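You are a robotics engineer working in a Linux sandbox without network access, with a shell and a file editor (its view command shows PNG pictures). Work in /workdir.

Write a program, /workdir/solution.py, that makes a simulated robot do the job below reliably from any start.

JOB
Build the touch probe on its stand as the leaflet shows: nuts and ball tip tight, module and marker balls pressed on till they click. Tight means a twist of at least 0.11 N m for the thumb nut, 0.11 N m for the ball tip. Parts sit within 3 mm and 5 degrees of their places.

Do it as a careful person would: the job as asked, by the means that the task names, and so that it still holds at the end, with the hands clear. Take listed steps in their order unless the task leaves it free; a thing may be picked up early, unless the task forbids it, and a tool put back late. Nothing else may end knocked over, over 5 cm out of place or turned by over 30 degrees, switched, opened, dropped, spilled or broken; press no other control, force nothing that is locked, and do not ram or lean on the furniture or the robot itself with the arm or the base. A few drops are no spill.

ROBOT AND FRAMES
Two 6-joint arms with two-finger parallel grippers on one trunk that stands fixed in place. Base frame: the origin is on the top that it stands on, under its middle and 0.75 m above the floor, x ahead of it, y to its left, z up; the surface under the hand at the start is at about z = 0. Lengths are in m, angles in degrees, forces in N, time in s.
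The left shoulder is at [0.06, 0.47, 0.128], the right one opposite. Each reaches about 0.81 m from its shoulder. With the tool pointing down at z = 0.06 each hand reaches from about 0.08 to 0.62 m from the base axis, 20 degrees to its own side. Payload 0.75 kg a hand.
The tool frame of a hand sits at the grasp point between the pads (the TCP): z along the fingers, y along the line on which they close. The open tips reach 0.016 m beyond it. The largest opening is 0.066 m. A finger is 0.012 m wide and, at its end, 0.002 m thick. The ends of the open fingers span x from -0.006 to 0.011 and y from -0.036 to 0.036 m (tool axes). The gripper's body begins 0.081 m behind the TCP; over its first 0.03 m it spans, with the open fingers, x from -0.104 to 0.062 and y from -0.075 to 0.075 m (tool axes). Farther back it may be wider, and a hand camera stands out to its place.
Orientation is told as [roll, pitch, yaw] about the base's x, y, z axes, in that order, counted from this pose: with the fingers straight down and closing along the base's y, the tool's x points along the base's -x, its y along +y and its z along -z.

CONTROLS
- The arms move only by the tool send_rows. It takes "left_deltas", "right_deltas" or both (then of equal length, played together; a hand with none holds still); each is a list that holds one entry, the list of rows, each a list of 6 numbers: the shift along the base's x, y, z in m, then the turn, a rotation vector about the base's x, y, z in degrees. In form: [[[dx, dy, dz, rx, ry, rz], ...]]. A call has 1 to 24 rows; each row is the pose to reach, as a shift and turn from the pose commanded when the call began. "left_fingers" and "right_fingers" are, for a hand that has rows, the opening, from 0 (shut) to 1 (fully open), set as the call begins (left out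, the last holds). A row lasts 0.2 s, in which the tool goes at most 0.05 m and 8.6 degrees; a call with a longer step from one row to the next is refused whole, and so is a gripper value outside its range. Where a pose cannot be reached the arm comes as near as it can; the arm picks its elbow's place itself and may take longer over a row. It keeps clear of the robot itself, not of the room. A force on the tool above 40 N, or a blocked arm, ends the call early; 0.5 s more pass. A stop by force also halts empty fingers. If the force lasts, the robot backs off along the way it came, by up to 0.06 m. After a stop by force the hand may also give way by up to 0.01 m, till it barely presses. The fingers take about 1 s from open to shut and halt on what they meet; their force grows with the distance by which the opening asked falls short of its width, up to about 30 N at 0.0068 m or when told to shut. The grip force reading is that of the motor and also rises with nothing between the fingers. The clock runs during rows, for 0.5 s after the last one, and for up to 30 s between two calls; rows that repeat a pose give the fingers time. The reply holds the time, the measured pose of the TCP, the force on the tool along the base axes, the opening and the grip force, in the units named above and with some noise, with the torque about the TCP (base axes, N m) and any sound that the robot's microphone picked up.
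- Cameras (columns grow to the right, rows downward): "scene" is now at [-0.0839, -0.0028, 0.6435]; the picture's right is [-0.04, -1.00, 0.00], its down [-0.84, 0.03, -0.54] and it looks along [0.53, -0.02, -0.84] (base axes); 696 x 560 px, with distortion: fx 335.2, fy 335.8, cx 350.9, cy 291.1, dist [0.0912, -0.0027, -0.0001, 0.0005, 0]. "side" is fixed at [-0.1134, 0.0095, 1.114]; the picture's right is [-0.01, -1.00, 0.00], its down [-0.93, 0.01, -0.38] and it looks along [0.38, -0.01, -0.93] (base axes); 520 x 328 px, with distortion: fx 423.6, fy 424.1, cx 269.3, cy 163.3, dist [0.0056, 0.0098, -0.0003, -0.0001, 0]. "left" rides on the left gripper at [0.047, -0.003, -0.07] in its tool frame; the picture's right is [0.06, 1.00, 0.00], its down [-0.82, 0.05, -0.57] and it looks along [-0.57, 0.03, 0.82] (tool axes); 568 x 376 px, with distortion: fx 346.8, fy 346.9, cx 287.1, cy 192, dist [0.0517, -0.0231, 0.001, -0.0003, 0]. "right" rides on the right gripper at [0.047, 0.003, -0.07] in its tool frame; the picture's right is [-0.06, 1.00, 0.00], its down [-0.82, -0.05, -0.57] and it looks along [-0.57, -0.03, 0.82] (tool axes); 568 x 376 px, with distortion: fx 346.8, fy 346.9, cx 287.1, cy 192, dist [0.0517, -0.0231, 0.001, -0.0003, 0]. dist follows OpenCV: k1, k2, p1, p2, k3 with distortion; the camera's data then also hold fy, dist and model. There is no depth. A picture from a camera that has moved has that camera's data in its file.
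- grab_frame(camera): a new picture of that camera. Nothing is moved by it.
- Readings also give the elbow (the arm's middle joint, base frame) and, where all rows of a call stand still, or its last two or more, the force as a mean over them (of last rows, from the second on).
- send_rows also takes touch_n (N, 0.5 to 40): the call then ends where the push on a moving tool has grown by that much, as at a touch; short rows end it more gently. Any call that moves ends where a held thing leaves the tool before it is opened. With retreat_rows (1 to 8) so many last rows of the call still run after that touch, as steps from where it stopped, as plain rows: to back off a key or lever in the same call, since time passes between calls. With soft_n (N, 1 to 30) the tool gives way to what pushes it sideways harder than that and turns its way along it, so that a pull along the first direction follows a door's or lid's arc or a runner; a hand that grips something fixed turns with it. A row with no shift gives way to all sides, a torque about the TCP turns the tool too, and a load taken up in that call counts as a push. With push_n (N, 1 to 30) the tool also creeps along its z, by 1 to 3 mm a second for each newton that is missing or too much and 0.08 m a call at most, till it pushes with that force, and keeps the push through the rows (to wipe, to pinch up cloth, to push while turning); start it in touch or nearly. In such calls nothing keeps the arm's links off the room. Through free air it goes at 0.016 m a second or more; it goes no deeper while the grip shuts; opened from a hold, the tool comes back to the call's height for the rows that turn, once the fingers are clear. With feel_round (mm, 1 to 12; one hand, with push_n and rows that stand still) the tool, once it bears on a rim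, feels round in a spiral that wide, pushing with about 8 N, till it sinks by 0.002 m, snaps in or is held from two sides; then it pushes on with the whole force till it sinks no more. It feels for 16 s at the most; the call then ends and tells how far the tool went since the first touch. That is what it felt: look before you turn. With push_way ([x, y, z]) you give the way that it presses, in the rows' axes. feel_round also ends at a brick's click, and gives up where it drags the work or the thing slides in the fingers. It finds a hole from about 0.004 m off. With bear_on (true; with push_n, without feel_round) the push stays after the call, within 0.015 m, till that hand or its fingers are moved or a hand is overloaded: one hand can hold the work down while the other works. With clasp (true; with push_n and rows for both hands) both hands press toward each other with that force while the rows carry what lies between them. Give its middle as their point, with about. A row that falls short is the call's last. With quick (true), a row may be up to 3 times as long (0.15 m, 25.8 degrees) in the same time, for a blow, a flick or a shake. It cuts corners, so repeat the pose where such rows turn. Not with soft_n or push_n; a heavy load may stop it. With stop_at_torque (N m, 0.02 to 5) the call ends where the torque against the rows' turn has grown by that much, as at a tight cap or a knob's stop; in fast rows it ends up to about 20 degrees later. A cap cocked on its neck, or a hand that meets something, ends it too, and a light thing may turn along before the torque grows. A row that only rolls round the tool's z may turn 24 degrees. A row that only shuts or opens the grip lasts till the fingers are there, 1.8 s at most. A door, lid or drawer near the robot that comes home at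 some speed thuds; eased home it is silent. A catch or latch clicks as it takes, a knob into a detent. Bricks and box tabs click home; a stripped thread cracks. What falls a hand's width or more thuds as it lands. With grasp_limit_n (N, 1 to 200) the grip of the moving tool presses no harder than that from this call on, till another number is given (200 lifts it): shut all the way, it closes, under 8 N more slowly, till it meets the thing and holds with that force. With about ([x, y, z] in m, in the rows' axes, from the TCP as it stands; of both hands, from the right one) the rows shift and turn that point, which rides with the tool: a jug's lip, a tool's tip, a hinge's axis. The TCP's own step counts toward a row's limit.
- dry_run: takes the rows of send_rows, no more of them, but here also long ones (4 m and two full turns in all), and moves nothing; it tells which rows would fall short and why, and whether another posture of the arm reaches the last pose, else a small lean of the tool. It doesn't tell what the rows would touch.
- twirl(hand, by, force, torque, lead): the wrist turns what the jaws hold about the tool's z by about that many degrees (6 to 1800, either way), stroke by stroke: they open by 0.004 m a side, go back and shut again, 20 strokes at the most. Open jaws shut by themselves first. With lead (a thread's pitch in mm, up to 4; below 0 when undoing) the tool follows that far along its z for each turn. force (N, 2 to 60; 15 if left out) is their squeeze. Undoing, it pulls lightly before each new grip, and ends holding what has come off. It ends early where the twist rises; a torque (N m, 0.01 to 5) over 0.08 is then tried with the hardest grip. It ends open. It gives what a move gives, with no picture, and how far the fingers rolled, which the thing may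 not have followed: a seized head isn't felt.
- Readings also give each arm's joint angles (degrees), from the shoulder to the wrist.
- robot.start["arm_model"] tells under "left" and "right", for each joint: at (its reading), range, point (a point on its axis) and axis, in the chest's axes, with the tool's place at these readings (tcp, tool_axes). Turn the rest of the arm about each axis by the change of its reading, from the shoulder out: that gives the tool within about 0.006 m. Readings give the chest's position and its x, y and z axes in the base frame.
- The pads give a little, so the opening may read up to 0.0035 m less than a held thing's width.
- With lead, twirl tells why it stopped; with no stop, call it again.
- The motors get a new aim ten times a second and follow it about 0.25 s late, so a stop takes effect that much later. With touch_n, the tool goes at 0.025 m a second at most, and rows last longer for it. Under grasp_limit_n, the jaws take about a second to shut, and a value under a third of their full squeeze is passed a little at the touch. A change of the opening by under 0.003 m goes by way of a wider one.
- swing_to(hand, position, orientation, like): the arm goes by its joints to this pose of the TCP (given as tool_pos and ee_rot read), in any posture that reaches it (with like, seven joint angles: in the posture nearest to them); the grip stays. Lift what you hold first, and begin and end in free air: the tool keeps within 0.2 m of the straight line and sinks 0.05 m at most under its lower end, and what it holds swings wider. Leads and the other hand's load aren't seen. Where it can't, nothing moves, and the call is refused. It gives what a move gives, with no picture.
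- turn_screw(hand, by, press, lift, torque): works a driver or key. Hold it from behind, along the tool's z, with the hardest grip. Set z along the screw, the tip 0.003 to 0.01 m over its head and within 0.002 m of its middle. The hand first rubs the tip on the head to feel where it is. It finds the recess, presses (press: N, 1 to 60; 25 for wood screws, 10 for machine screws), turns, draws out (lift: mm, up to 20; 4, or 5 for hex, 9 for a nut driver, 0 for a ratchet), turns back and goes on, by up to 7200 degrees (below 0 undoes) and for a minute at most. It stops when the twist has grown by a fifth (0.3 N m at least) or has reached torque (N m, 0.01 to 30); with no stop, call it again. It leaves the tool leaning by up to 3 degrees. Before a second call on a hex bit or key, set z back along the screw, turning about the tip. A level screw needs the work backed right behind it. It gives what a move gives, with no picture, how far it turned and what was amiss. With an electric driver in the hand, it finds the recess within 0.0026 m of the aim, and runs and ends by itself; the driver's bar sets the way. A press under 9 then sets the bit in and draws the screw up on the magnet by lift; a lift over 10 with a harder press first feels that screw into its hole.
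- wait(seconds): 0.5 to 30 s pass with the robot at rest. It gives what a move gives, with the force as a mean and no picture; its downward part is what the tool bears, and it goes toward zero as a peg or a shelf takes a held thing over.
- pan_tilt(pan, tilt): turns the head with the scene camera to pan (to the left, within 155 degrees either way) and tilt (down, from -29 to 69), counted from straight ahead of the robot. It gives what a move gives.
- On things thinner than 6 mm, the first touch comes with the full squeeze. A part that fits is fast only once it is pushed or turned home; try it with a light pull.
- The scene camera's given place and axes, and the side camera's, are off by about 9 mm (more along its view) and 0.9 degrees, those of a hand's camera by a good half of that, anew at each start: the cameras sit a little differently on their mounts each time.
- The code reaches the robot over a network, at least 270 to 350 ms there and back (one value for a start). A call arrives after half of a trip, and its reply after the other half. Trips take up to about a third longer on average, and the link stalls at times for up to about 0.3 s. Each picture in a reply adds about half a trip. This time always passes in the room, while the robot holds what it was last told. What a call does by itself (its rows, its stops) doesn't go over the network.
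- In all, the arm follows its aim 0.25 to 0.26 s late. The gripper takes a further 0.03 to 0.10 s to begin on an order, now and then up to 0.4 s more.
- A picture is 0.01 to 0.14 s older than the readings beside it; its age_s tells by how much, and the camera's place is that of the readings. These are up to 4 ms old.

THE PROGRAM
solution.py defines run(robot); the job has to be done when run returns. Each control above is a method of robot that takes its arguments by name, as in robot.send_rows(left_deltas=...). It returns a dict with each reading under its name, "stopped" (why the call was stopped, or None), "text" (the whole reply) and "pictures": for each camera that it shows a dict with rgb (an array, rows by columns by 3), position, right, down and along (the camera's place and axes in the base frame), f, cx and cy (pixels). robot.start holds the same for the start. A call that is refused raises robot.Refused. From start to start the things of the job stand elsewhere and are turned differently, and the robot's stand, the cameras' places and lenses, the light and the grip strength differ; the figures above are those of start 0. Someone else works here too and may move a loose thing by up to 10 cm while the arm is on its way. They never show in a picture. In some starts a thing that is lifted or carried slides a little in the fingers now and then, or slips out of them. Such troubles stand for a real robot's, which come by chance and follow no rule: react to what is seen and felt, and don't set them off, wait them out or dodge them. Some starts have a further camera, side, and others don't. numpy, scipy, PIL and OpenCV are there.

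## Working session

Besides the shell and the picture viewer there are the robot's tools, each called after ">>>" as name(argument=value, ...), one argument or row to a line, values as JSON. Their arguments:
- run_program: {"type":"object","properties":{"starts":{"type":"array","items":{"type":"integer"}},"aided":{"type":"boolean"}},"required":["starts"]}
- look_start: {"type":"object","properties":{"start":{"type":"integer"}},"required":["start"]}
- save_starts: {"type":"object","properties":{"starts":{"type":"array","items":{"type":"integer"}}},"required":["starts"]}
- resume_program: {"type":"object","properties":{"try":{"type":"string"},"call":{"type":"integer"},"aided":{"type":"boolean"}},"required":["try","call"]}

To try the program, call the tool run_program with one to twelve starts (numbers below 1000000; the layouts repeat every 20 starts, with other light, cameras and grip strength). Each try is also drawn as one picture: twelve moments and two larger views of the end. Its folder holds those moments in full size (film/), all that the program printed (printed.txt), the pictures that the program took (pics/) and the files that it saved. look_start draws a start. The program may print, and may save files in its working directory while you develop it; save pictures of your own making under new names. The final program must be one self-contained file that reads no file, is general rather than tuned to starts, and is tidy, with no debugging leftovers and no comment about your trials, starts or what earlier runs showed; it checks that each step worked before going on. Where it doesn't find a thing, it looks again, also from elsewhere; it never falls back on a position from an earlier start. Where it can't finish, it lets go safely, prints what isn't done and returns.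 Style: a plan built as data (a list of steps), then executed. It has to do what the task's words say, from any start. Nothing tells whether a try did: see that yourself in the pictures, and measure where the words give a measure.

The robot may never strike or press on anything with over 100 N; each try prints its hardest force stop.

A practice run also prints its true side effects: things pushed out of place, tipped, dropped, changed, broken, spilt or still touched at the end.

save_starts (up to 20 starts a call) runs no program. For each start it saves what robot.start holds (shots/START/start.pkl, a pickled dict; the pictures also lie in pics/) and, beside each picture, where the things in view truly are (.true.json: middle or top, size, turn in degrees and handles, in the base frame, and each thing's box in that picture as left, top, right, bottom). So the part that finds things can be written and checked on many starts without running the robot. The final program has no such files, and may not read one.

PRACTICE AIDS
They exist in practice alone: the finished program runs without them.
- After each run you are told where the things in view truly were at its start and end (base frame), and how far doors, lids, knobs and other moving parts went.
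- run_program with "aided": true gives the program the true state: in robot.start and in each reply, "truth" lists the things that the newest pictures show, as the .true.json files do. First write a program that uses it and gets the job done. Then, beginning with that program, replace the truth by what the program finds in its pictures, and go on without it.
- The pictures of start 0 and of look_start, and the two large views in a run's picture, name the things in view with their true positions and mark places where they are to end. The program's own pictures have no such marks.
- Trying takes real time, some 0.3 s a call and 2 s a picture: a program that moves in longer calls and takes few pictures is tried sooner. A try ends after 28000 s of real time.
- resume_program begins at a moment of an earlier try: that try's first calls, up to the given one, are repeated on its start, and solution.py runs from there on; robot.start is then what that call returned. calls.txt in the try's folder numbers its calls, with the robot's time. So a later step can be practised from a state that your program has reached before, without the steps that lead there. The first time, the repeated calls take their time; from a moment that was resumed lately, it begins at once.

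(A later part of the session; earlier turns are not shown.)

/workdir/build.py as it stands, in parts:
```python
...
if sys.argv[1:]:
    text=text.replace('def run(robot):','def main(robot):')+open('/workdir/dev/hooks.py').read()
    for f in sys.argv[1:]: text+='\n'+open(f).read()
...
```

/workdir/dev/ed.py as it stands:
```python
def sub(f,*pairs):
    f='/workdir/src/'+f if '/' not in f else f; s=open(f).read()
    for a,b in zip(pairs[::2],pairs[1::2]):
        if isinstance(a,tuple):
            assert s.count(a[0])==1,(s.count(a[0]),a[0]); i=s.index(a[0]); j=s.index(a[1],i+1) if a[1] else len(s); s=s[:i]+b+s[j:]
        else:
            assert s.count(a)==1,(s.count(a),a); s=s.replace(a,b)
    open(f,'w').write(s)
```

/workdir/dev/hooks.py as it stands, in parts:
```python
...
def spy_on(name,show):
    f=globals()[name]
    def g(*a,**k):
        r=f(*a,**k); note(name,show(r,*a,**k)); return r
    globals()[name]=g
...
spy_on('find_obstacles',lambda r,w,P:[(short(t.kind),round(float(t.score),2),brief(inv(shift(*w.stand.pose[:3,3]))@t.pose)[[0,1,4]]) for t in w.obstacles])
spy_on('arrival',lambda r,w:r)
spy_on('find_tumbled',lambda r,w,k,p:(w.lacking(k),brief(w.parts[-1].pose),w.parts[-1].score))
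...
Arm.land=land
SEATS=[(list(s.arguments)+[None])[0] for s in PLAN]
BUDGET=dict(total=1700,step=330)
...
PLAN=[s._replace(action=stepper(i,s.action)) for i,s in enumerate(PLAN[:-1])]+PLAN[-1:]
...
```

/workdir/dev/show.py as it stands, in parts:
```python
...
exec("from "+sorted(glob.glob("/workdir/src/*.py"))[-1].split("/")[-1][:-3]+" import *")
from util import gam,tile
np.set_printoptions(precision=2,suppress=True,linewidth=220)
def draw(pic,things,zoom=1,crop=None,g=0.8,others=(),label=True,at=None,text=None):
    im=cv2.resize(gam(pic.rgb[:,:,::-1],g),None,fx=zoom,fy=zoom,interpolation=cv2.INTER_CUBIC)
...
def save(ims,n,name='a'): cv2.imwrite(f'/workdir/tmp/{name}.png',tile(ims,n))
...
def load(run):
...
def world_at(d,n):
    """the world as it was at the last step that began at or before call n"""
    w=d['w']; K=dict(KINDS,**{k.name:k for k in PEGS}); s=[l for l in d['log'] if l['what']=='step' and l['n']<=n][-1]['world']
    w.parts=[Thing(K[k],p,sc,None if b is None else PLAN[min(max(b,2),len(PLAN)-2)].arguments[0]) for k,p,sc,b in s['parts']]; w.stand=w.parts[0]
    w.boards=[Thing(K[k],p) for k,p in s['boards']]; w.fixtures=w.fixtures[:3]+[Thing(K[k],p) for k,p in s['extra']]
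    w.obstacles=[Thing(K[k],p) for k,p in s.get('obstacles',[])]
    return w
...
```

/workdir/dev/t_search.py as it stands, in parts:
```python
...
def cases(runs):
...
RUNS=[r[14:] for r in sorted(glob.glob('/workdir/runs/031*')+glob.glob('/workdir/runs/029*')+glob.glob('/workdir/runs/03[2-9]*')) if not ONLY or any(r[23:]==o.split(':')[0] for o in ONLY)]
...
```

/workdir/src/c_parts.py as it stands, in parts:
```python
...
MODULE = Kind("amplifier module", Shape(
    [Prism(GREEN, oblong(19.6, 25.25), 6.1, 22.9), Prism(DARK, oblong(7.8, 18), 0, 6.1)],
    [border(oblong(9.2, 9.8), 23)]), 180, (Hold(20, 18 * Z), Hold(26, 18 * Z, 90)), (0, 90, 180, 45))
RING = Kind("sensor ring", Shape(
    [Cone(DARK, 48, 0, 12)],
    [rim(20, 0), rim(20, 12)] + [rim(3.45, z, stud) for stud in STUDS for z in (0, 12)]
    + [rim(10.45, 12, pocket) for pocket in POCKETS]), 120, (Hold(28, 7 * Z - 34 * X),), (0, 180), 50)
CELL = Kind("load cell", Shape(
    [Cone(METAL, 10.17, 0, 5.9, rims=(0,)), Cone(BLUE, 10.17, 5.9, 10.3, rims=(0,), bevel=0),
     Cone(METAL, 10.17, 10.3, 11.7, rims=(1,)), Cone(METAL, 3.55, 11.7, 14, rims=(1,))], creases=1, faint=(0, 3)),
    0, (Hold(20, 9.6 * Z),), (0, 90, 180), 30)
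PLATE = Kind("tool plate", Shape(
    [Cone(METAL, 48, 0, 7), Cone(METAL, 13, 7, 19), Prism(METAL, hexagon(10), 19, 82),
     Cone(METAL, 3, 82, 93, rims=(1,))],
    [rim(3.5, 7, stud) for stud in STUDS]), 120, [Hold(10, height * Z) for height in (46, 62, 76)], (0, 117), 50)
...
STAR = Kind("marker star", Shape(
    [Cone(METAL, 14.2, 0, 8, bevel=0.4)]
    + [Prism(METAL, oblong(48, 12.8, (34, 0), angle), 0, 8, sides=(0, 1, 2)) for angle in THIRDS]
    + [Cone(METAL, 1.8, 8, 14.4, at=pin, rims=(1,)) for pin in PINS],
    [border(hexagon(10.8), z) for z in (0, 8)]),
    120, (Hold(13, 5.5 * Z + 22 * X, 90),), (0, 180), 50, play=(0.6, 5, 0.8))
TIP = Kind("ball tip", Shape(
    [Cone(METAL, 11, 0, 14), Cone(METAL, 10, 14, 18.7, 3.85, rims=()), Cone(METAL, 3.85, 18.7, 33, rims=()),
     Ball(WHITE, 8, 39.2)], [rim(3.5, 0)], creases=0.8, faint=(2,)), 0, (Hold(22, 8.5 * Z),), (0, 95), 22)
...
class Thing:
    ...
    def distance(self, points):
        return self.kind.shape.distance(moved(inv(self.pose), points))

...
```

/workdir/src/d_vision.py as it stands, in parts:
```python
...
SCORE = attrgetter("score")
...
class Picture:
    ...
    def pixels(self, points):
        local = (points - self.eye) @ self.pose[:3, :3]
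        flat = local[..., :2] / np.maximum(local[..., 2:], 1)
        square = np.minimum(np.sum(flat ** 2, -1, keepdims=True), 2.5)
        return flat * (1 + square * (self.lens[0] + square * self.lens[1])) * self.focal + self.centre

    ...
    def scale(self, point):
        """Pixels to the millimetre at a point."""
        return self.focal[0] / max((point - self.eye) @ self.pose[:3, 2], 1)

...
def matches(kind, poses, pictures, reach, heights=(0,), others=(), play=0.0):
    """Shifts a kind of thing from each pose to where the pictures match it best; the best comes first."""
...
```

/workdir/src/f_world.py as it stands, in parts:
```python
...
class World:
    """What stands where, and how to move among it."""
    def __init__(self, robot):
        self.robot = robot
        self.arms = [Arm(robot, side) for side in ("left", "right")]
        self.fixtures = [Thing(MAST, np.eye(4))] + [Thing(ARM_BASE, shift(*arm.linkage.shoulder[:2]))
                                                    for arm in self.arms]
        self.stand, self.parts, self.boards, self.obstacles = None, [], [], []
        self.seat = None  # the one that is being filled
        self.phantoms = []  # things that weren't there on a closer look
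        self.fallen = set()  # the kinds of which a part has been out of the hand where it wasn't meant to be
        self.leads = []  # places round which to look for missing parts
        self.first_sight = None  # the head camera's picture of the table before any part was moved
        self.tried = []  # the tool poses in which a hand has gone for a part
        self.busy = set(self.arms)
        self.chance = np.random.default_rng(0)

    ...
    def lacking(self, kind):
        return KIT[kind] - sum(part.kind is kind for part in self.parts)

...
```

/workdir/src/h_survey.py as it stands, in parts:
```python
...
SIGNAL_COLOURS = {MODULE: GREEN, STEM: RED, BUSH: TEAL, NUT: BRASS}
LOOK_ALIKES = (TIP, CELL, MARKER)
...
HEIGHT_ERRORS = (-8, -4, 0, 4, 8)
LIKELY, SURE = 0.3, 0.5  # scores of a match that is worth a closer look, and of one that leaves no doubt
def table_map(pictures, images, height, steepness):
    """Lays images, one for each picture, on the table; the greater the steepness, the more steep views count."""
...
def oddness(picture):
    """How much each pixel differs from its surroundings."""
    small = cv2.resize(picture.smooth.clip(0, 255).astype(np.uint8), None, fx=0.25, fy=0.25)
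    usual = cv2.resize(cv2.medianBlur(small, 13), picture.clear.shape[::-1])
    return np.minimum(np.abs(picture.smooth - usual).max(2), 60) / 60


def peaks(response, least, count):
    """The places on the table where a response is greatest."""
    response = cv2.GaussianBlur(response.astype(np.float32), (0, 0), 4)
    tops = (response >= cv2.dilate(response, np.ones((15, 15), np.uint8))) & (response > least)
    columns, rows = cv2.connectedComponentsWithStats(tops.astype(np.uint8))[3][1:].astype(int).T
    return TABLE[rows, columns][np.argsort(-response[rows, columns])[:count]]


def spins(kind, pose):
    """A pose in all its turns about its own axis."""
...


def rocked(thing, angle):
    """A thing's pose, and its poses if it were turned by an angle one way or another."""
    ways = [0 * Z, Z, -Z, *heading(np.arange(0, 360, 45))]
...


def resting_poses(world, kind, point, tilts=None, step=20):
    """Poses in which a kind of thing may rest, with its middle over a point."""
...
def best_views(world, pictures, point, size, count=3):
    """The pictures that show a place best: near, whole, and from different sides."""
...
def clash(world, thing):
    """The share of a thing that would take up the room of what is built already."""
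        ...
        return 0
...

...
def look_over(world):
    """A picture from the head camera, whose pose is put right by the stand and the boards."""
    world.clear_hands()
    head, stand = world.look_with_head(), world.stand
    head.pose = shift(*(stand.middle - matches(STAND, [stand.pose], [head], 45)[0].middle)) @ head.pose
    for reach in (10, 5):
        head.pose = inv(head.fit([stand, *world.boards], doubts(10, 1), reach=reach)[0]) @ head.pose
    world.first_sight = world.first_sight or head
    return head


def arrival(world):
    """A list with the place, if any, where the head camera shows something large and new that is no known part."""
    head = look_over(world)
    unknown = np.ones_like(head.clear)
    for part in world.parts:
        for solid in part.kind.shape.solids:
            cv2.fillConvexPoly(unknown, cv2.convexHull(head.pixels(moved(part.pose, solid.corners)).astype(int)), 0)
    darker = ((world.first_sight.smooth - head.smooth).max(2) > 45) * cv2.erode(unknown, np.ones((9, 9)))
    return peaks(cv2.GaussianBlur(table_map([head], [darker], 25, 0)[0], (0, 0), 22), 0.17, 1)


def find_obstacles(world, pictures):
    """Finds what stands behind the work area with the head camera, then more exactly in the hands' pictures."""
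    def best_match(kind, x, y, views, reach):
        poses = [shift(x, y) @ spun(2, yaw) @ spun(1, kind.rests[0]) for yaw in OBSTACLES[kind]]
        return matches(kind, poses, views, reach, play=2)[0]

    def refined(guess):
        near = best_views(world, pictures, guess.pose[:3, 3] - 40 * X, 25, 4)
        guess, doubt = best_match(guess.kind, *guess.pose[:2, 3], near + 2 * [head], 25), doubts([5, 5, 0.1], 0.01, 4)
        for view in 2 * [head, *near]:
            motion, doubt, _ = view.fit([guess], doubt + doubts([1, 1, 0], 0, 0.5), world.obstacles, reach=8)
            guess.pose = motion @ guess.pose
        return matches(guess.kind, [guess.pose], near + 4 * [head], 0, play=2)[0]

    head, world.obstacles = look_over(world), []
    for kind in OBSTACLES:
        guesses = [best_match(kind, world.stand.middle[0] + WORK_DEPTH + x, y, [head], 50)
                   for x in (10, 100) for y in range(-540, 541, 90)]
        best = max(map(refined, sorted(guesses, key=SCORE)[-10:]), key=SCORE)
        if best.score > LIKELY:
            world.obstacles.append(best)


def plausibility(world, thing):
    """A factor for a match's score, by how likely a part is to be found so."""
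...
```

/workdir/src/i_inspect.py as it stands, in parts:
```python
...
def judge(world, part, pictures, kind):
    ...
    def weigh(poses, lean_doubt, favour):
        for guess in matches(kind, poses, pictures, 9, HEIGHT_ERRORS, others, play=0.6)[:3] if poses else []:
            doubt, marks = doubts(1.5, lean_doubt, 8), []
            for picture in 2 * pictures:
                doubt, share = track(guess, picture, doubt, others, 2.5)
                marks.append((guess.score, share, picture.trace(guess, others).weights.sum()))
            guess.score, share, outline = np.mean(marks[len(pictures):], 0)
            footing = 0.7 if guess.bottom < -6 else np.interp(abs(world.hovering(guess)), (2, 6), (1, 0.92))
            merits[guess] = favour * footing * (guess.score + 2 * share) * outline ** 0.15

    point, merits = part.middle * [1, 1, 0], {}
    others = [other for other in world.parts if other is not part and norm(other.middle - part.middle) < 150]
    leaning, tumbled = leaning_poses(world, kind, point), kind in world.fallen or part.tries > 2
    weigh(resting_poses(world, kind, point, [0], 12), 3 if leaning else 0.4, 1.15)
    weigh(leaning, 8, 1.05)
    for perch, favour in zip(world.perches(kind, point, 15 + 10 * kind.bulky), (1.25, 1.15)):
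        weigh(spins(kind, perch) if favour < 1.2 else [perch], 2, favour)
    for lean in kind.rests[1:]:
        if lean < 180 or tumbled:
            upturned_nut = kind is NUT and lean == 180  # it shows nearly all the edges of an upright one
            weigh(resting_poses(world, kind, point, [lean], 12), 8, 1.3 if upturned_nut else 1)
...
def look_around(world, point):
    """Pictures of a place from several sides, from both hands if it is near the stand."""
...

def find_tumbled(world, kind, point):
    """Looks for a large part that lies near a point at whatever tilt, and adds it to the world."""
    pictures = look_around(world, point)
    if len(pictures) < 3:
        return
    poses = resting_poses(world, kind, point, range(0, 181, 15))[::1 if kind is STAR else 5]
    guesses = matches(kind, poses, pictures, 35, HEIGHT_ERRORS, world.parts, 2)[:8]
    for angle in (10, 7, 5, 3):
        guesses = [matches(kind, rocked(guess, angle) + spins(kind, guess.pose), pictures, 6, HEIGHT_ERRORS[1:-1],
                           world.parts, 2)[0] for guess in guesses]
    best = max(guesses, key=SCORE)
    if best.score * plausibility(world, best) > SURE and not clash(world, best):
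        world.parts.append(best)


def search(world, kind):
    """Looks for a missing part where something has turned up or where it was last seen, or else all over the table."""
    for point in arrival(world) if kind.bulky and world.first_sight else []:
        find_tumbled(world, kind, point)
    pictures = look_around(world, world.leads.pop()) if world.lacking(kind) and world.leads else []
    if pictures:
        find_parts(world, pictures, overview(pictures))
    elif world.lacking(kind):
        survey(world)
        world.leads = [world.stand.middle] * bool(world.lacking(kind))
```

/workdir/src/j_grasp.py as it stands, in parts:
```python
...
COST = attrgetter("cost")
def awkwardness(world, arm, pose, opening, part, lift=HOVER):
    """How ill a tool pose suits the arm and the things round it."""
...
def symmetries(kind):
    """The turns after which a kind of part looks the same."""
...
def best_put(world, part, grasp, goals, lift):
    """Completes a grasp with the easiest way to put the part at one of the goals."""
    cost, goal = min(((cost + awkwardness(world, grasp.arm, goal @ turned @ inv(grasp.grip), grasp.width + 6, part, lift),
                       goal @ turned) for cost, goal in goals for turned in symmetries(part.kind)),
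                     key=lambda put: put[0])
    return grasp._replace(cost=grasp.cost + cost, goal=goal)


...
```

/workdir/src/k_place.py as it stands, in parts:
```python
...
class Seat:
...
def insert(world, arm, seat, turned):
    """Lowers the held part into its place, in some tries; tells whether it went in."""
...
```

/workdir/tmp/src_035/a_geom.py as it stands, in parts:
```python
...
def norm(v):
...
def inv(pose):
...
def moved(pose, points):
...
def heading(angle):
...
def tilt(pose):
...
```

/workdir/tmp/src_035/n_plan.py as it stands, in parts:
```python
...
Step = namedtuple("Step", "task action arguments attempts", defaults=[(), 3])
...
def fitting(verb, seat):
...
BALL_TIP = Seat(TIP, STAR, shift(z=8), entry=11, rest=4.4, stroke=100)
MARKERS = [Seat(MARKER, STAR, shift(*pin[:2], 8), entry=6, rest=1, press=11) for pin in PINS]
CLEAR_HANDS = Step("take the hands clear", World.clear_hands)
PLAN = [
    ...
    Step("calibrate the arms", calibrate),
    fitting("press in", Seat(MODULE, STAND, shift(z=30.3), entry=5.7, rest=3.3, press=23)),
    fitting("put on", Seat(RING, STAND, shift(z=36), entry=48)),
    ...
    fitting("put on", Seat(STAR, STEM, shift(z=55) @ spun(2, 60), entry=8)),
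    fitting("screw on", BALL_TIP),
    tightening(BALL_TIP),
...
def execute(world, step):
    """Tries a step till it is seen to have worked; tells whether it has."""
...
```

View /workdir/tmp/a.png

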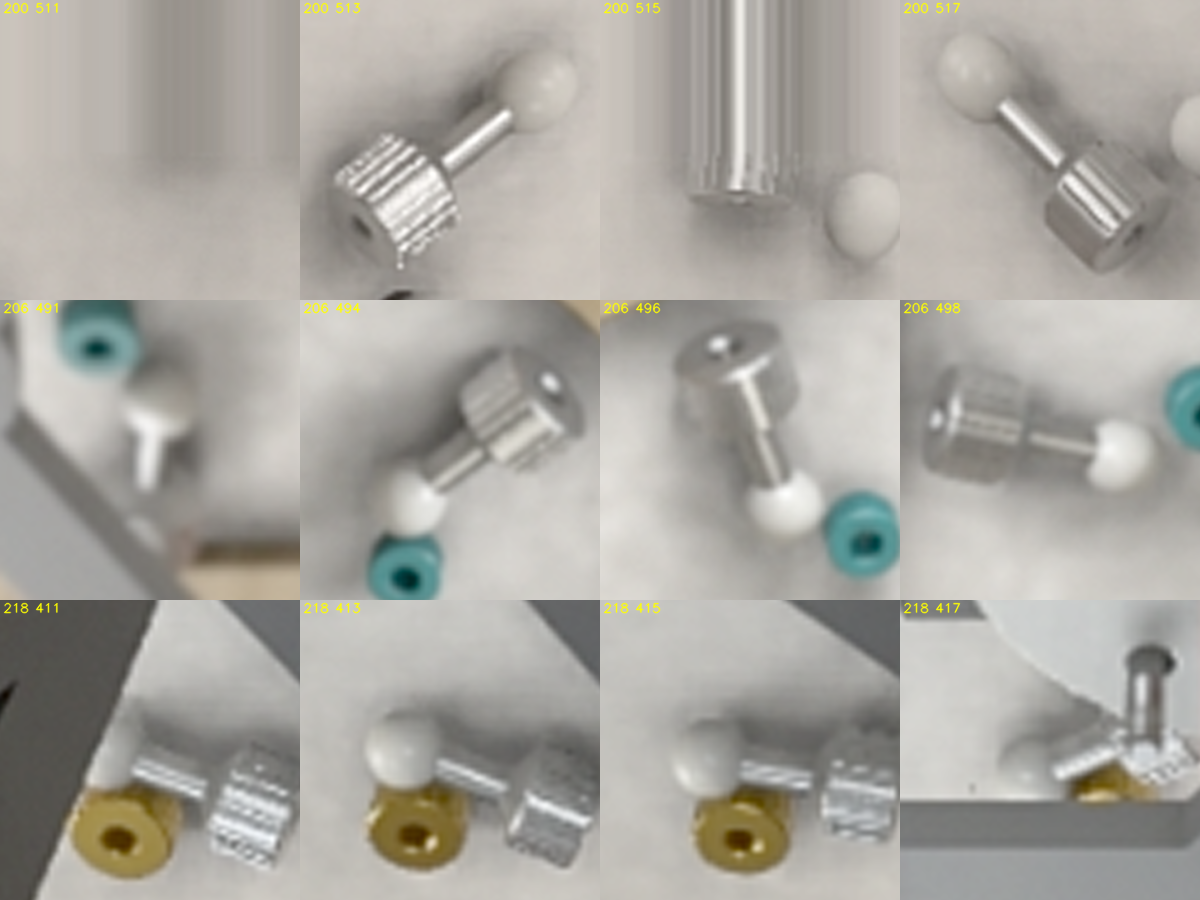

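```bash
cd /workdir && cat > tmp/t132.py <<'EOF'
import sys; sys.argv=['x','0/1']; sys.path.insert(0,'/workdir/dev')
from t_search import *
ims=[]
for name,w,kind,P,(at,tl) in cases([r for r in RUNS if r[:3] in ('034','035')][::-1]):
    if kind is not TIP: continue
    odd=table_map(P,[oddness(p) for p in P],13,2)[0]; pk=peaks(odd,0.15,300)
    near=[((p-at)[:2].round(),round(float(min(t.distance(p+10*Z) for t in w.parts)))) for p in pk if norm((p-at)[:2])<32]
    V=best_views(w,P,at*[1,1,0],9,4)
    if len(V)<2: print(name,'views',len(V)); continue
    oth=[o for o in w.parts if o.distance(at)<100]
    r=[matches(kind,resting_poses(w,kind,at*[1,1,0],[tl],st),V,8,HEIGHT_ERRORS,oth,play)[0] for st,play in ((20,.8),(5,.8),(5,2))]
    print(name,at,tl,len(V),np.array([x.score for x in r]),near,flush=True)
    if len(ims)<24: ims+=[draw(p,[r[1]],4/p.scale(at),crop=280,text=name) for p in (V*2)[:4]]
save(ims,4)
EOF
python tmp/t132.py
```

```text
218:424 [ 300. -151.   10.] 96 4 [0.35 0.36 0.36] [(array([ 10., -13.]), -5), (array([21., 15.]), 22)]
218:448 [ 300. -151.   10.] 96 2 [0.38 0.42 0.42] [(array([  6., -15.]), -5), (array([ 0., 26.]), 11)]
214:538 views 0
209:557 [ 342. -491.   32.] 0 4 [0.56 0.56 0.56] [(array([6., 5.]), 110)]
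206:500 [ 369. -209.   10.] 96 4 [0.35 0.43 0.43] [(array([-12.,  29.]), 0), (array([ 4., -1.]), 26), (array([ 19., -20.]), 50)]
206:523 [ 369. -209.   10.] 96 3 [0.28 0.28 0.3 ] [(array([ -6., -29.]), 50), (array([4., 2.]), 23), (array([27., -3.]), 42), (array([-26.,  14.]), 12), (array([-25.,   2.]), 22)]
203:784 views 0
200:524 [ 183. -141.   10.] 96 3 [0.42 0.43 0.44] [(array([12., 21.]), 19), (array([-1., -6.]), 32)]
200:542 [ 183. -141.   10.] 96 4 [0.42 0.43 0.44] [(array([-3., 23.]), 6), (array([11., 17.]), 20), (array([ 2., -3.]), 30)]
192:955 [ 395. -138.   24.] 0 4 [0.51 0.51 0.51] [(array([ 6., -7.]), 28), (array([-23.,   7.]), 1), (array([-1., 24.]), -3)]
189:922 [ 392. -139.   24.] 0 3 [0.6 0.6 0.6] [(array([ 4., -6.]), 29), (array([ 0., 25.]), -2)]
186:842 [ 378. -151.   10.] 96 4 [0.41 0.43 0.43] [(array([ 2., -2.]), 38), (array([-14.,  23.]), 13)]
186:858 views 0
```

View /workdir/tmp/a.png

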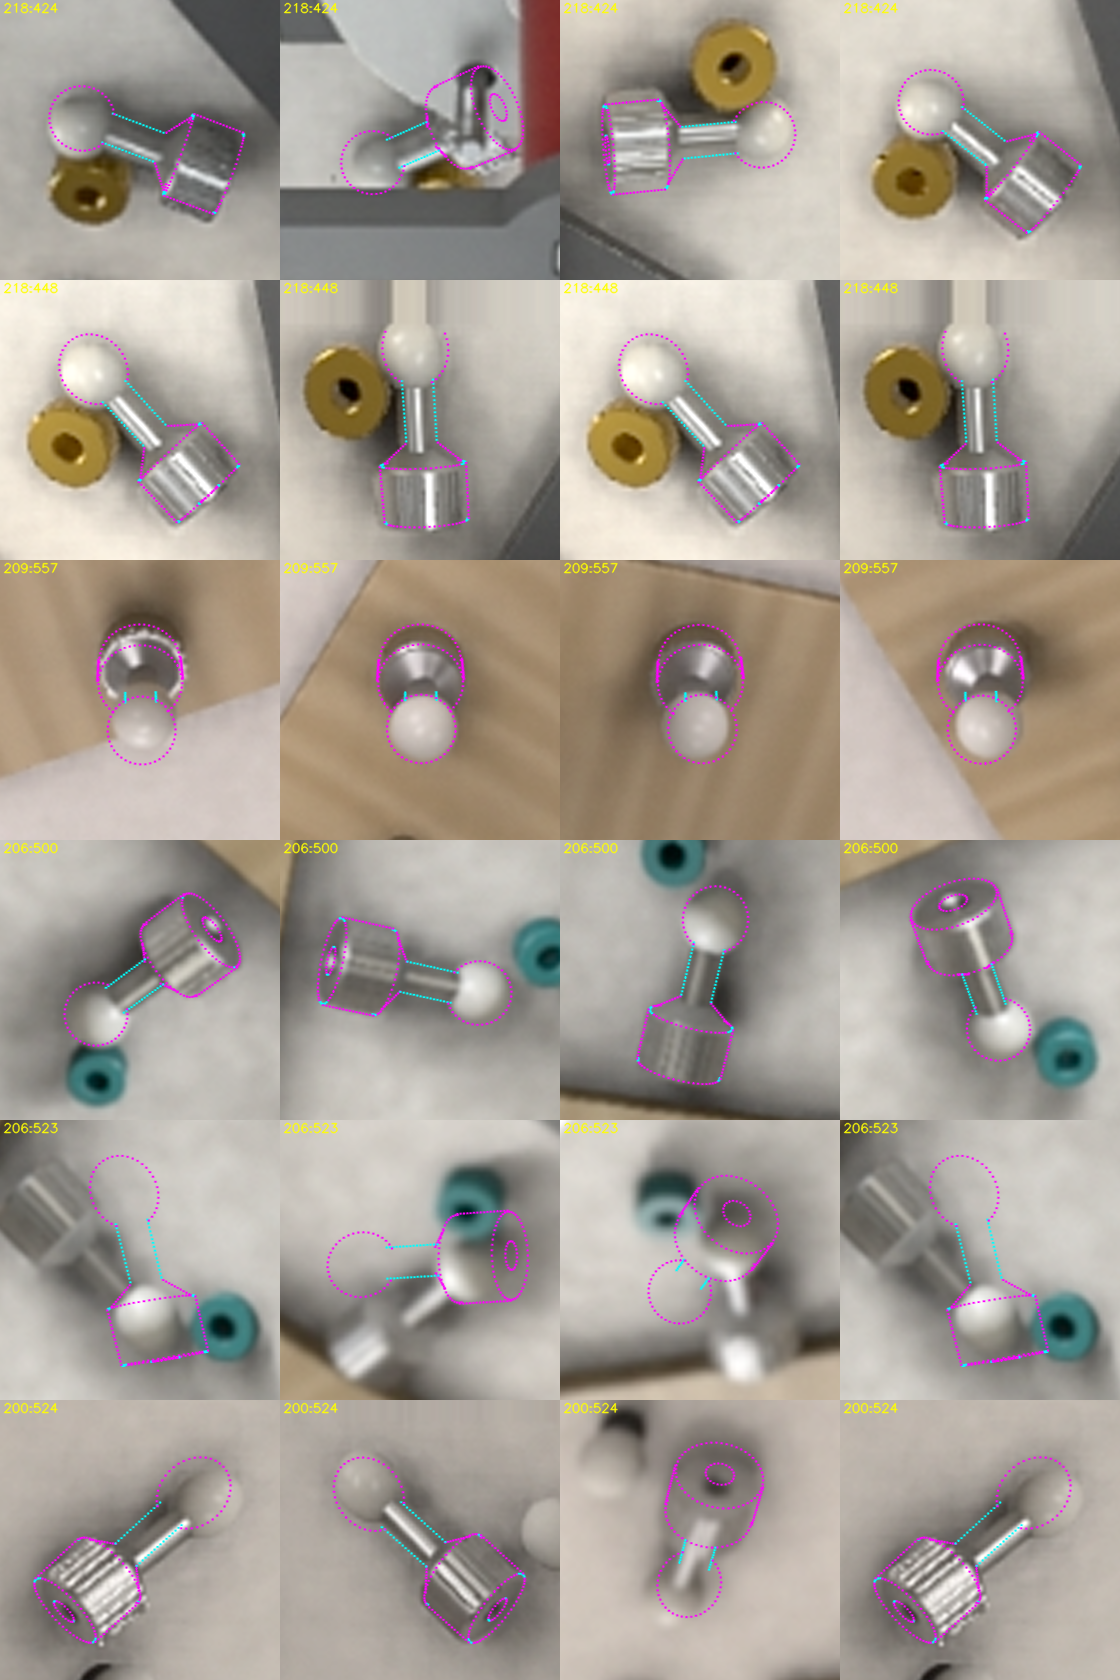

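```bash
cd /workdir && sed -e 's/^ims=\[\]/ims=[]; TIP.shape.faint=()/; s/,near,flush/,flush/' tmp/t132.py > tmp/t133.py && python tmp/t133.py; for r in runs/035*; do echo $r $(ls $r/pics/*scene.png | sed 's/.*\///; s/_.*//' | sort -n | tr '\n' ' '); grep "arrival\|find_tumbled" $r/notes.txt | sed 's/array//; s/np.float64//' | cut -c1-90 | tr '\n' ';'; echo; done
```

```text
218:424 [ 300. -151.   10.] 96 4 [0.37 0.39 0.39]
218:448 [ 300. -151.   10.] 96 2 [0.41 0.46 0.46]
214:538 views 0
209:557 [ 342. -491.   32.] 0 4 [0.53 0.53 0.53]
206:500 [ 369. -209.   10.] 96 4 [0.35 0.44 0.44]
206:523 [ 369. -209.   10.] 96 3 [0.29 0.3  0.3 ]
203:784 views 0
200:524 [ 183. -141.   10.] 96 3 [0.44 0.47 0.47]
200:542 [ 183. -141.   10.] 96 4 [0.46 0.46 0.47]
192:955 [ 395. -138.   24.] 0 4 [0.5 0.5 0.5]
189:922 [ 392. -139.   24.] 0 3 [0.58 0.58 0.58]
186:842 [ 378. -151.   10.] 96 4 [0.43 0.45 0.45]
186:858 views 0
runs/035_start200 000 006 137 233 269 410 446 518
195 arrival [[357. 129.   0.]];203 find_tumbled (0, ([371.7, 152.6,  24. , 166.3, 171.1]), np.float32(0.7856951));228 arrival [[307.  97.   0.]];236 find_tumbled (0, ([322.4,  78.4,  27.8, 157.4, 147.6]), np.float32(0.7184318));361 arrival [[354. 115.   0.]];369 find_tumbled (0, ([370.1, 121.8,   3. ,   5.2,  -3.6]), np.float32(0.57595617));395 arrival [];464 arrival [[383. -44.   0.]];472 find_tumbled (1, ([278.2,  -0.5,  57.3,   0.2,   0.2]), (0.6206689178943634));
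runs/035_start203 000 006 137 192 229 262 516 620 688
157 arrival [];191 arrival [[361.  54.   0.]];199 find_tumbled (0, ([ 371.8,   29.6,   19.8,   25.2, -100. ]), np.float32(0.76714504));222 arrival [[352.  51.   0.]];230 find_tumbled (0, ([ 364.3,   28.7,   31.7,  154.9, -113.2]), np.float32(0.7404908));462 arrival [[356.  85.   0.]];470 find_tumbled (0, ([367. ,  86.8,   0. ,   0. , 106.2]), np.float32(0.5716168));563 arrival [[342.  71.   0.]];571 find_tumbled (0, ([345.8,  72.9,  14.4, 180. ,  90.6]), np.float32(0.6024575));629 arrival [];
runs/035_start206 000 006 137 194 230 496
159 arrival [];192 arrival [[425. 274.   0.]];200 find_tumbled (0, ([439.2, 257.8,  27.9, 171.4,   8.9]), np.float32(0.74277276));443 arrival [[ 444. -103.    0.]];451 find_tumbled (1, ([329.9, -50.7,  36.2,   0. ,   0.8]), (0.6355830553308798));
runs/035_start209 000 006 136 191 245 518 555
157 arrival [[418. -83.   0.]];170 find_tumbled (1, ([ 332.7, -155.5,    4. ,    0. ,    0. ]), (0.4362425208091736));206 arrival [[418. -84.   0.]];219 find_tumbled (1, ([ 332.7, -155.5,    4. ,    0. ,    0. ]), (0.4362425208091736));465 arrival [];501 arrival [[451. -20.   0.]];510 find_tumbled (1, ([332. , -51.8,  36. ,   0. ,  -0.3]), (0.8495925673393951));
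runs/035_start214 000 006 136 192 245 361 397 497 529
158 arrival [[415. -31.   0.]];171 find_tumbled (1, ([528.3, -57.3,   0. ,   0. ,   0. ]), (0.5336349606513977));207 arrival [];316 arrival [[372.  49.   0.]];324 find_tumbled (0, ([383.4,  31.6,   8. ,  13. , 118.6]), np.float32(0.61955905));350 arrival [[351.  49.   0.]];358 find_tumbled (0, ([371.1,  27. ,  22.6,  30.1, 120.5]), np.float32(0.60602015));446 arrival [[282.  72.   0.]];454 find_tumbled (0, ([ 294.2,   74.2,    6.4,  177. , -128.5]), np.float32(0.7276071));477 arrival [[438. -17.   0.]];485 find_tumbled (1, ([329.3, -50.6,  57.5,   0.3,   0.2]), (0.8033218403102425));
runs/035_start218 000 006 134 192 410 628
160 arrival [];363 arrival [[455. -16.   0.]];372 find_tumbled (1, ([338.9, -49.7,  36.6,   0. ,   0.4]), (0.7363755106925964));
```

```bash
cd /workdir && python - <<'EOF'
import sys; sys.path.insert(0,'dev')
from ed import sub
sub('src/h_survey.py',('    world.first_sight = world.first_sight or head','def find_obstacles'),'''    return head


def note_table(world):
    """Keeps the head camera's picture of the table, against which a part that goes astray will show."""
    world.earlier = look_over(world)
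    return True


def arrivals(world, size):
    """The places where the head camera shows something of a size that is new and no known part."""
    head = look_over(world)
    unknown = np.ones_like(head.clear)
    for part in world.parts:
        for solid in part.kind.shape.solids:
            cv2.fillConvexPoly(unknown, cv2.convexHull(head.pixels(moved(part.pose, solid.corners)).astype(int)), 0)
    darker = np.interp((world.earlier.smooth - head.smooth)[..., 0], (12, 50), (0, 1))
    laid, _ = table_map([head], [darker * cv2.erode(unknown, np.ones((7, 7)))], size / 2, 0)
    return peaks(cv2.GaussianBlur(laid, (0, 0), 0.4 * size), 0.17, 2)


''')
sub('src/f_world.py','''        self.first_sight = None  # the head camera's picture of the table before any part was moved
''','''        self.earlier = None  # a picture from the head camera
''')
sub('src/i_inspect.py',('def find_tumbled(','    pictures = look_around(world, world.leads.pop())'),'''def find_tumbled(world, kind, point):
    """Looks for a part that lies near a point at whatever tilt, and adds it to the world."""
    pictures, size = best_views(world, look_around(world, point), point, kind.shape.radius, 4), kind.shape.size
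    if len(pictures) < 3:
        return
    poses = resting_poses(world, kind, point, range(0, 181, 15))[::1 + 4 * (kind in (RING, PLATE))]
    guesses = matches(kind, poses, pictures, 14 + 0.4 * size, HEIGHT_ERRORS, world.parts, size / 25)[:8]
    for angle in (10, 7, 5, 3):
        guesses = [matches(kind, rocked(guess, angle) + spins(kind, guess.pose), pictures, 6, HEIGHT_ERRORS[1:-1],
                           world.parts, size / 25)[0] for guess in guesses]
    best = max(guesses, key=SCORE)
    if best.score * plausibility(world, best) > (SURE if kind.bulky else LIKELY + 0.04) and not clash(world, best):
        world.parts.append(best)


def search(world, kind):
    """Looks for a missing part where something has turned up or where it was last seen, or else all over the table."""
    for point in arrivals(world, kind.shape.size) if kind not in SIGNAL_COLOURS else []:
        if world.lacking(kind):
            find_tumbled(world, kind, point)
''','''matches(kind, poses, pictures, 9, HEIGHT_ERRORS, others, play=0.6)[:3] if poses else []:''','''matches(kind, poses, pictures, reach, HEIGHT_ERRORS, others, play=0.6)[:3] if poses else []:''',
'''    point, merits = part.middle * [1, 1, 0], {}
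''','''    point, merits = part.middle * [1, 1, 0], {}
    reach = 18 if kind is TIP and kind in world.fallen else 9
''')
sub('src/n_plan.py','''CLEAR_HANDS = Step(''','''LOOK_OVER = Step("look over the table", note_table)
CLEAR_HANDS = Step(''','''    fitting("press in", Seat(MODULE''','''    LOOK_OVER,
    fitting("press in", Seat(MODULE''','''    fitting("screw on", BALL_TIP),''','''    LOOK_OVER,
    fitting("screw on", BALL_TIP),''')
sub('src/j_grasp.py','''    cost, goal = min(((cost + awkwardness(world, grasp.arm, goal @ turned @ inv(grasp.grip), grasp.width + 6, part, lift),
                       goal @ turned) for cost, goal in goals for turned in symmetries(part.kind)),
                     key=lambda put: put[0])
    return grasp._replace(cost=grasp.cost + cost, goal=goal)
''','''    def put(cost, goal):
        cost += awkwardness(world, grasp.arm, goal @ inv(grasp.grip), grasp.width + 6, part, lift)
        return grasp._replace(cost=grasp.cost + cost, goal=goal)

    return min((put(cost, goal @ turned) for cost, goal in goals for turned in symmetries(part.kind)), key=COST)
''')
sub('dev/hooks.py',"spy_on('arrival',lambda r,w:r)","spy_on('arrivals',lambda r,w,s:r.tolist())")
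EOF
cat > tmp/t134.py <<'EOF'
import sys; sys.path.insert(0,'/workdir/dev'); sys.path.insert(0,'/workdir/tmp')
from t127 import *
_p=h_survey.peaks
def pk(r,a,b):
    global R; R=cv2.GaussianBlur(r.astype(np.float32),(0,0),4); return _p(r,a,30)
h_survey.peaks=pk
val=lambda p:round(float(R[int(640-p[0]),int(680-p[1])]),2)
for run,a,b,n,kind in (('035_start218',134,628,560,TIP),('035_start218',410,628,560,TIP),('034_start186',136,1036,900,TIP),('033_start175',136,1265,1200,TIP),('034_start194',137,439,380,RING),('035_start214',136,497,446,STAR),('035_start203',137,516,462,PLATE),('035_start203',137,620,563,STAR)):
    d=load(run); w=world_at(d,n); w.parts=[p for p in w.parts if p.kind is not kind]; w.busy=set(); w.earlier=head(run,a); H=head(run,b); w.look_with_head=lambda:H
    print(run,kind.name,[(p[:2],val(p)) for p in arrivals(w,kind.shape.size)])
for run,a,b in (('033_start175',136,1265),('034_start186',136,1036),('035_start218',134,628),('035_start200',137,518),('035_start203',137,688),('035_start206',137,496),('035_start209',136,555)):
    d=load(run); w=world_at(d,150); L=[p for p in w.loose if p.kind in (CELL,TIP)]; w.parts=[p for p in w.parts if p not in L]; w.busy=set(); w.earlier=head(run,b); H=head(run,a); w.look_with_head=lambda:H
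    A=arrivals(w,CELL.shape.size); print(run,[(min(L,key=lambda l:norm(l.middle-p)).kind.name[-3:],(p-min(L,key=lambda l:norm(l.middle-p)).middle)[:2].round(),val(p)) for p in A])
EOF
grep -n "PLAN\[" dev/*.py | cut -c1-140; python tmp/t134.py 2>&1 | sed 's/array//g'
```

```text
dev/hooks.py:83:        if STATE['n']-STATE.get('n0',0)>BUDGET['total'] or STATE['n']-STATE['since']>BUDGET['step']: print('BUDGET at',PLAN[
dev/hooks.py:96:PLAN=[s._replace(action=stepper(i,s.action)) for i,s in enumerate(PLAN[:-1])]+PLAN[-1:]
dev/m_bulky.py:23:        try: ok=execute(w,PLAN[i])
dev/m_bulky.py:26:            print('FAILED',i,PLAN[i].task,STATE['n'])
dev/m_drop.py:23:        try: ok=execute(w,PLAN[i])
dev/m_drop.py:26:            print('FAILED',i,PLAN[i].task,STATE['n'])
dev/m_flip.py:31:    w=World(robot); execute(w,PLAN[0]); execute(w,PLAN[1]); survey(w)
dev/resume.py:12:def go_on(w,i): print('left',[s.task for s in itertools.dropwhile(lambda s:execute(w,s),PLAN[i:])][:1])
dev/show.py:44:    w.parts=[Thing(K[k],p,sc,None if b is None else PLAN[min(max(b,2),len(PLAN)-2)].arguments[0]) for k,p,sc,b in s['parts']]
dev/t_search.py:10:            if l['what']=='note' and 'Mishap' in l['text'] and ('lost' in l['text'] or 'left the' in l['text']): lost.add
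dev/t_search.py:13:                w=world_at(d,n0); w.seat=PLAN[i].arguments[0]; kind=w.seat.kind; w.fallen=set(lost); w.phantoms=[]
Traceback (most recent call last):
  File "/workdir/tmp/t134.py", line 9, in <module>
    d=load(run); w=world_at(d,n); w.parts=[p for p in w.parts if p.kind is not kind]; w.busy=set(); w.earlier=head(run,a); H=head(run,b); w.look_with_head=lambda:H
                   ~~~~~~~~^^^^^
  File "/workdir/dev/show.py", line 44, in world_at
    w.parts=[Thing(K[k],p,sc,None if b is None else PLAN[min(max(b,2),len(PLAN)-2)].arguments[0]) for k,p,sc,b in s['parts']]; w.stand=w.parts[0]
                                                    ~~~~~~~~~~~~~~~~~~~~~~~~~~~~~~~~~~~~~~~~~^^^
IndexError: tuple index out of range
```

```bash
cd /workdir && python - <<'EOF'
import sys; sys.path.insert(0,'dev')
from ed import sub
sub('dev/show.py',"from util import gam,tile\n","from util import gam,tile\nPLAN=[s for s in PLAN if 'look over' not in s.task]\n")
sub('dev/hooks.py',"SEATS=[(list","FULL=PLAN; PLAN=[s for s in FULL if s is not LOOK_OVER]; ORDER=[None if s is LOOK_OVER else [t is s for t in PLAN].index(True) for s in FULL]\nSEATS=[(list")
sub('dev/m_bulky.py',"        try: ok=execute","        if i in (2,19): execute(w,LOOK_OVER)\n        try: ok=execute")
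sub('dev/m_drop.py',"        try: ok=execute","        if i in (2,19): execute(w,LOOK_OVER)\n        try: ok=execute")
EOF
cat build.py; python tmp/t134.py 2>&1 | sed 's/array//g'
```

```text
"""python build.py            -> final program
   python build.py dev/x.py   -> program with development hooks and the main() of that file"""
import sys,glob,re
files=sorted(glob.glob('/workdir/src/*.py'))
text=open(files[0]).read().rstrip()+'\n'
for f in files[1:]: text+='\n\n'+re.sub(r'^from [a-z]_\w+ import \*\n','',open(f).read(),flags=re.M).strip()+'\n'
if sys.argv[1:]:
    text=text.replace('def run(robot):','def main(robot):')+open('/workdir/dev/hooks.py').read()
    for f in sys.argv[1:]: text+='\n'+open(f).read()
open('/workdir/solution.py','w').write(text); compile(text,'solution.py','exec'); print(len(text.split('\n')),'lines')
035_start218 ball tip [(([ 314., -135.]), 0.6)]
035_start218 ball tip [(([ 309., -135.]), 0.56)]
034_start186 ball tip [(([ 364., -139.]), 0.64), (([328.,  36.]), 0.33)]
033_start175 ball tip [(([ 520., -404.]), 0.86), (([333.,  40.]), 0.71)]
034_start194 sensor ring [(([479., 254.]), 0.48)]
035_start214 marker star [(([282.,  71.]), 0.57)]
035_start203 tool plate [(([351.,  84.]), 0.82)]
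035_start203 marker star [(([340.,  69.]), 0.62)]
033_start175 [('ell', ([-253.,  446.]), 0.99), ('tip', ([9., 5.]), 0.95), ('ell', ([-1.,  3.]), 0.88), ('ell', ([8., 0.]), 0.88), ('ell', ([ -5., -93.]), 0.72), ('ell', ([6., 6.]), 0.43), ('ell', ([-196.,  531.]), 0.21)]
034_start186 [('ell', ([  3., 528.]), 0.99), ('tip', ([4., 4.]), 0.93), ('ell', ([-0.,  3.]), 0.93), ('ell', ([0., 0.]), 0.93), ('ell', ([ 7., -6.]), 0.82), ('ell', ([ -4., -73.]), 0.45), ('ell', ([-14., 441.]), 0.26)]
035_start218 [('ell', ([-17., 483.]), 0.99), ('ell', ([8., 0.]), 0.96), ('ell', ([-1.,  3.]), 0.94), ('ell', ([4., 1.]), 0.85), ('tip', ([-1., 11.]), 0.82), ('ell', ([17., 88.]), 0.58)]
035_start200 [('ell', ([ 98., 495.]), 1.0), ('ell', ([0., 1.]), 0.94), ('ell', ([0., 3.]), 0.93), ('ell', ([4., 3.]), 0.78), ('tip', ([171.,  31.]), 0.38), ('ell', ([ -8., 238.]), 0.37), ('ell', ([ 41., 215.]), 0.28)]
035_start203 [('ell', ([-159.,  197.]), 1.0), ('ell', ([-1.,  3.]), 0.97), ('ell', ([-1.,  1.]), 0.94), ('ell', ([-1.,  2.]), 0.91), ('ell', ([-31., -70.]), 0.34), ('ell', ([-301.,  308.]), 0.31)]
035_start206 [('ell', ([  8., 535.]), 0.97), ('ell', ([-1.,  3.]), 0.97), ('ell', ([-0.,  5.]), 0.96), ('ell', ([ 6., -5.]), 0.87), ('ell', ([-15., 442.]), 0.8), ('ell', ([ -5., -72.]), 0.74), ('ell', ([ 12., -34.]), 0.54), ('ell', ([ 20., 436.]), 0.49)]
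035_start209 [('ell', ([-36., 476.]), 1.0), ('ell', ([0., 3.]), 0.96), ('ell', ([ 5., -3.]), 0.92), ('ell', ([ 6., -1.]), 0.82), ('ell', ([-13., 555.]), 0.2), ('ell', ([ 9., 92.]), 0.18), ('ell', ([-53., 570.]), 0.18)]
```

```bash
cd /workdir && sed -i 's/0.4 \* size), 0.17, 2)/0.4 * size), 0.25, 2)/' src/h_survey.py && cat >> dev/hooks.py <<'EOF'
def main(robot):
    w=World(robot); left=list(itertools.dropwhile(lambda s:execute(w,s),[LOOK_OVER if i is None else PLAN[i] for i in ORDER]))
    if left: print('not done',left[0].task)
EOF
cat > tmp/t129.py <<'EOF'
import sys; k,m=map(int,sys.argv[1].split('/')); sys.argv=['x','0/1']; sys.path.insert(0,'/workdir/dev')
from t_search import *
import i_inspect
_p=i_inspect.plausibility
def pl(w,b):
    global B; B=b; return _p(w,b)
i_inspect.plausibility=pl
rng=np.random.default_rng(0); done=[]
for name,w,kind,P,(at,tl) in cases(RUNS[::-1][k::m]):
    if kind not in LOOK_ALIKES: continue
    i_inspect.look_around=lambda w,p:P
    if len(best_views(w,P,at*[1,1,0],11,4))<3 or any(norm(at-a)<5 for a in done): continue
    done.append(at); out=[]; old=list(w.parts)
    for pt in (at*[1,1,0]+13*heading(rng.uniform(0,360)),w.stand.middle*[1,1,0]+85*Y):
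        w.parts=list(old); t=time.time(); B=None; find_tumbled(w,kind,pt)
        if B: out+=['|',(B.middle-at).round(),round(tilt(B.pose)),round(float(B.score),2),len(w.parts)>len(old),f'{time.time()-t:.0f}s']
    print(name,kind.name,at.round(),tl,*out,flush=True)
EOF
(timeout 300 python tmp/t129.py 0/2 > tmp/o1.txt 2>&1 &); timeout 300 python tmp/t129.py 1/2; cat tmp/o1.txt
```

```text
206:500 ball tip [ 369. -209.   10.] 96 | [-3. -1. -2.] 95 0.43 True 8s
200:524 ball tip [ 183. -141.   10.] 96 | [ 5. 12. -0.] 3 0.5 True 6s | [ 67. 222.   8.] 21 0.24 False 9s
189:348 load cell [ 337. -168.    7.] 0 | [ 1. -4.  1.] 168 0.56 True 6s
189:922 ball tip [ 392. -139.   24.] 0 | [-1. -3.  2.] 2 0.62 True 6s
189:1275 marker ball [ 181. -158.   11.] 0.0 | [-0. -2.  9.] 19 0.44 True 4s
183:332 load cell [ 281. -191.    7.] 0 | [-2.  6. -3.] 158 0.59 True 6s
175:355 load cell [ 224. -206.    7.] 0 | [ 6.  5. -7.] 161 0.71 True 6s
175:1054 ball tip [ 519. -410.   14.] 113 | [5. 2. 6.] 115 0.47 True 7s
175:1348 ball tip [ 216. -201.   10.] 96 | [6. 1. 2.] 94 0.5 True 8s
165:1047 marker ball [481. -43.  11.] 0.0 | [ 1. -1.  0.] 8 0.51 True 5s
156:198 load cell [458. -59.   7.] 0 | [5. 3. 1.] 161 0.69 True 7s
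136:386 load cell [ 425. -123.   10.] 90 | [ 7. -1.  1.] 101 0.52 True 6s
124:358 load cell [ 363. -129.    7.] 0 | [ 0. -2.  2.] 151 0.56 True 7s
124:415 load cell [ 376. -148.    7.] 0 | [ 2. -1. -7.] 168 0.6 True 7s
101:254 load cell [ 179. -155.    7.] 0 | [-3.  3. -6.] 157 0.67 True 6s
218:424 ball tip [ 300. -151.   10.] 96 | [7. 1. 1.] 92 0.39 True 9s
209:557 ball tip [ 342. -491.   32.] 0 | [-2. -5.  2.] 2 0.57 True 7s
203:412 load cell [485. -75.   7.] 0 | [-2.  7. -6.] 151 0.73 True 6s
198:286 load cell [ 407. -389.   15.] 0 | [ 6. -0.  1.] 169 0.66 True 6s
198:350 load cell [ 307. -202.    7.] 0 | [ 7.  3. -7.] 171 0.63 True 6s
192:381 load cell [ 379. -348.   15.] 0 | [-2. -6.  1.] 163 0.65 True 6s
192:436 load cell [ 364. -138.    7.] 0 | [ 2. -7.  5.] 156 0.57 True 7s
192:955 ball tip [ 395. -138.   24.] 0 | [ 1. -6.  2.] 2 0.52 True 9s
192:1267 marker ball [ 231. -101.    7.] 82 | [-4.  1. -8.] 169 0.48 True 5s | [117. 123.  -5.] 114 0.19 False 6s
186:330 load cell [ 317. -127.   10.] 90 | [-4.  1.  1.] 94 0.49 True 7s | [ 18. 146. -14.] 165 0.26 False 5s
186:842 ball tip [ 378. -151.   10.] 96 | [-4. -2.  3.] 88 0.4 True 10s
186:1043 marker ball [ 431. -205.    7.] 82 | [ 1. 11. -4.] 157 0.56 True 5s
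186:1337 marker ball [ 385. -203.   12.] 0 | [-4.  1.  5.] 12 0.54 True 5s
137:349 load cell [ 406. -402.   15.] 0 | [ 2. -6.  4.] 168 0.67 True 6s
```

```bash
cd /workdir && (python tmp/t100.py 035_start200:490:575 035_start206:470:535 035_start206:700:710 035_start203:640:800 > tmp/o1.txt 2>&1 &); python tmp/t100.py 035_start209:500:700 035_start214:490:600 034_start192:930:990 033_start175:1040:1100 ; sleep 5; cat tmp/o1.txt
```

```text
530 [332.68 -51.97 137.58] 0 0.55 True 17s | tilt 0 score 0.55 views 2 true (array([336., -40., 138.]), 0, 150.0)
535 [ 229.96 -549.8    24.16] 0 0.62 False 2s | tilt 0 score 0.62 views 2 true (array([ 232., -548.,   24.]), 0, 31.0)
564 [ 341.31 -493.4    31.23] 0 0.55 False 2s | tilt 0 score 0.55 views 2 true (array([ 342., -491.,   32.]), 0, 17.0)
593 [ 173.25 -139.15   24.91] 0 0.63 False 2s | tilt 0 score 0.63 views 2 true (array([ 173., -137.,   24.]), 0, 0.0)
505 [330.66 -50.44 137.03] 0 0.55 True 14s | tilt 0 score 0.55 views 2 true (array([319., -50., 138.]), 0, -91.0)
509 [ 345.32 -159.42   23.67] 0 0.66 False 2s | tilt 0 score 0.66 views 2 true (array([ 346., -159.,   24.]), 0, 84.0)
545 [329.67 -50.95 167.45] 0 0.56 True 3s | tilt 0 score 0.56 views 2 true (array([330., -50., 167.]), 0, 98.0)
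931 [ 430.99 -204.61   24.41] 0 0.59 False 2s | tilt 0 score 0.59 views 2 true (array([ 431., -199.,   24.]), 0, -119.0)
963 [ 395.64 -143.27   24.71] 0 0.6 False 3s | tilt 0 score 0.60 views 2 true (array([ 395., -138.,   24.]), 0, -120.0)
985 [ 445.91 -489.32   17.32] 0 0.63 False 1s | tilt 0 score 0.63 views 2 true (array([ 361., -489.,   20.]), 0, 95.0)
1062 [ 394.16 -107.46   27.36] 13 0.24 False 3s | tilt 63 score 0.24 views 2 true (array([ 519., -410.,   14.]), 113, -51.0)
1084 [302.87 -22.65  82.01] 98 0.2 False 3s | tilt 30 score 0.24 views 2 true (array([ 519., -410.,   14.]), 113, -51.0)
137:1152 marker ball [ 181. -126.   11.] 0.0 | [ 2. -5. -7.] 46 0.15 False 6s | [128. 143.   9.] 52 0.23 False 7s
127:1036 ball tip [ 346. -591.   24.] 0 | [ 1. -3.  2.] 1 0.54 True 11s
127:1092 marker ball [ 261. -192.   12.] 0.0 | [  1. -24.  11.] 63 0.17 False 7s
127:1323 marker ball [ 254. -108.   12.] 0 | [-2. -2.  1.] 8 0.47 True 7s | [ 85. 133.  -6.] 124 0.2 False 8s
115:1081 marker ball [169. -79.   6.] 78.0 | [-3. -6. -7.] 168 0.55 True 6s
115:1171 marker ball [ 409. -181.    7.] 82 | [ 1.  5. -8.] 151 0.61 True 6s
115:1313 marker ball [ 159. -122.    5.] 82.0 | [ 4. -4. -6.] 163 0.56 True 4s
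```

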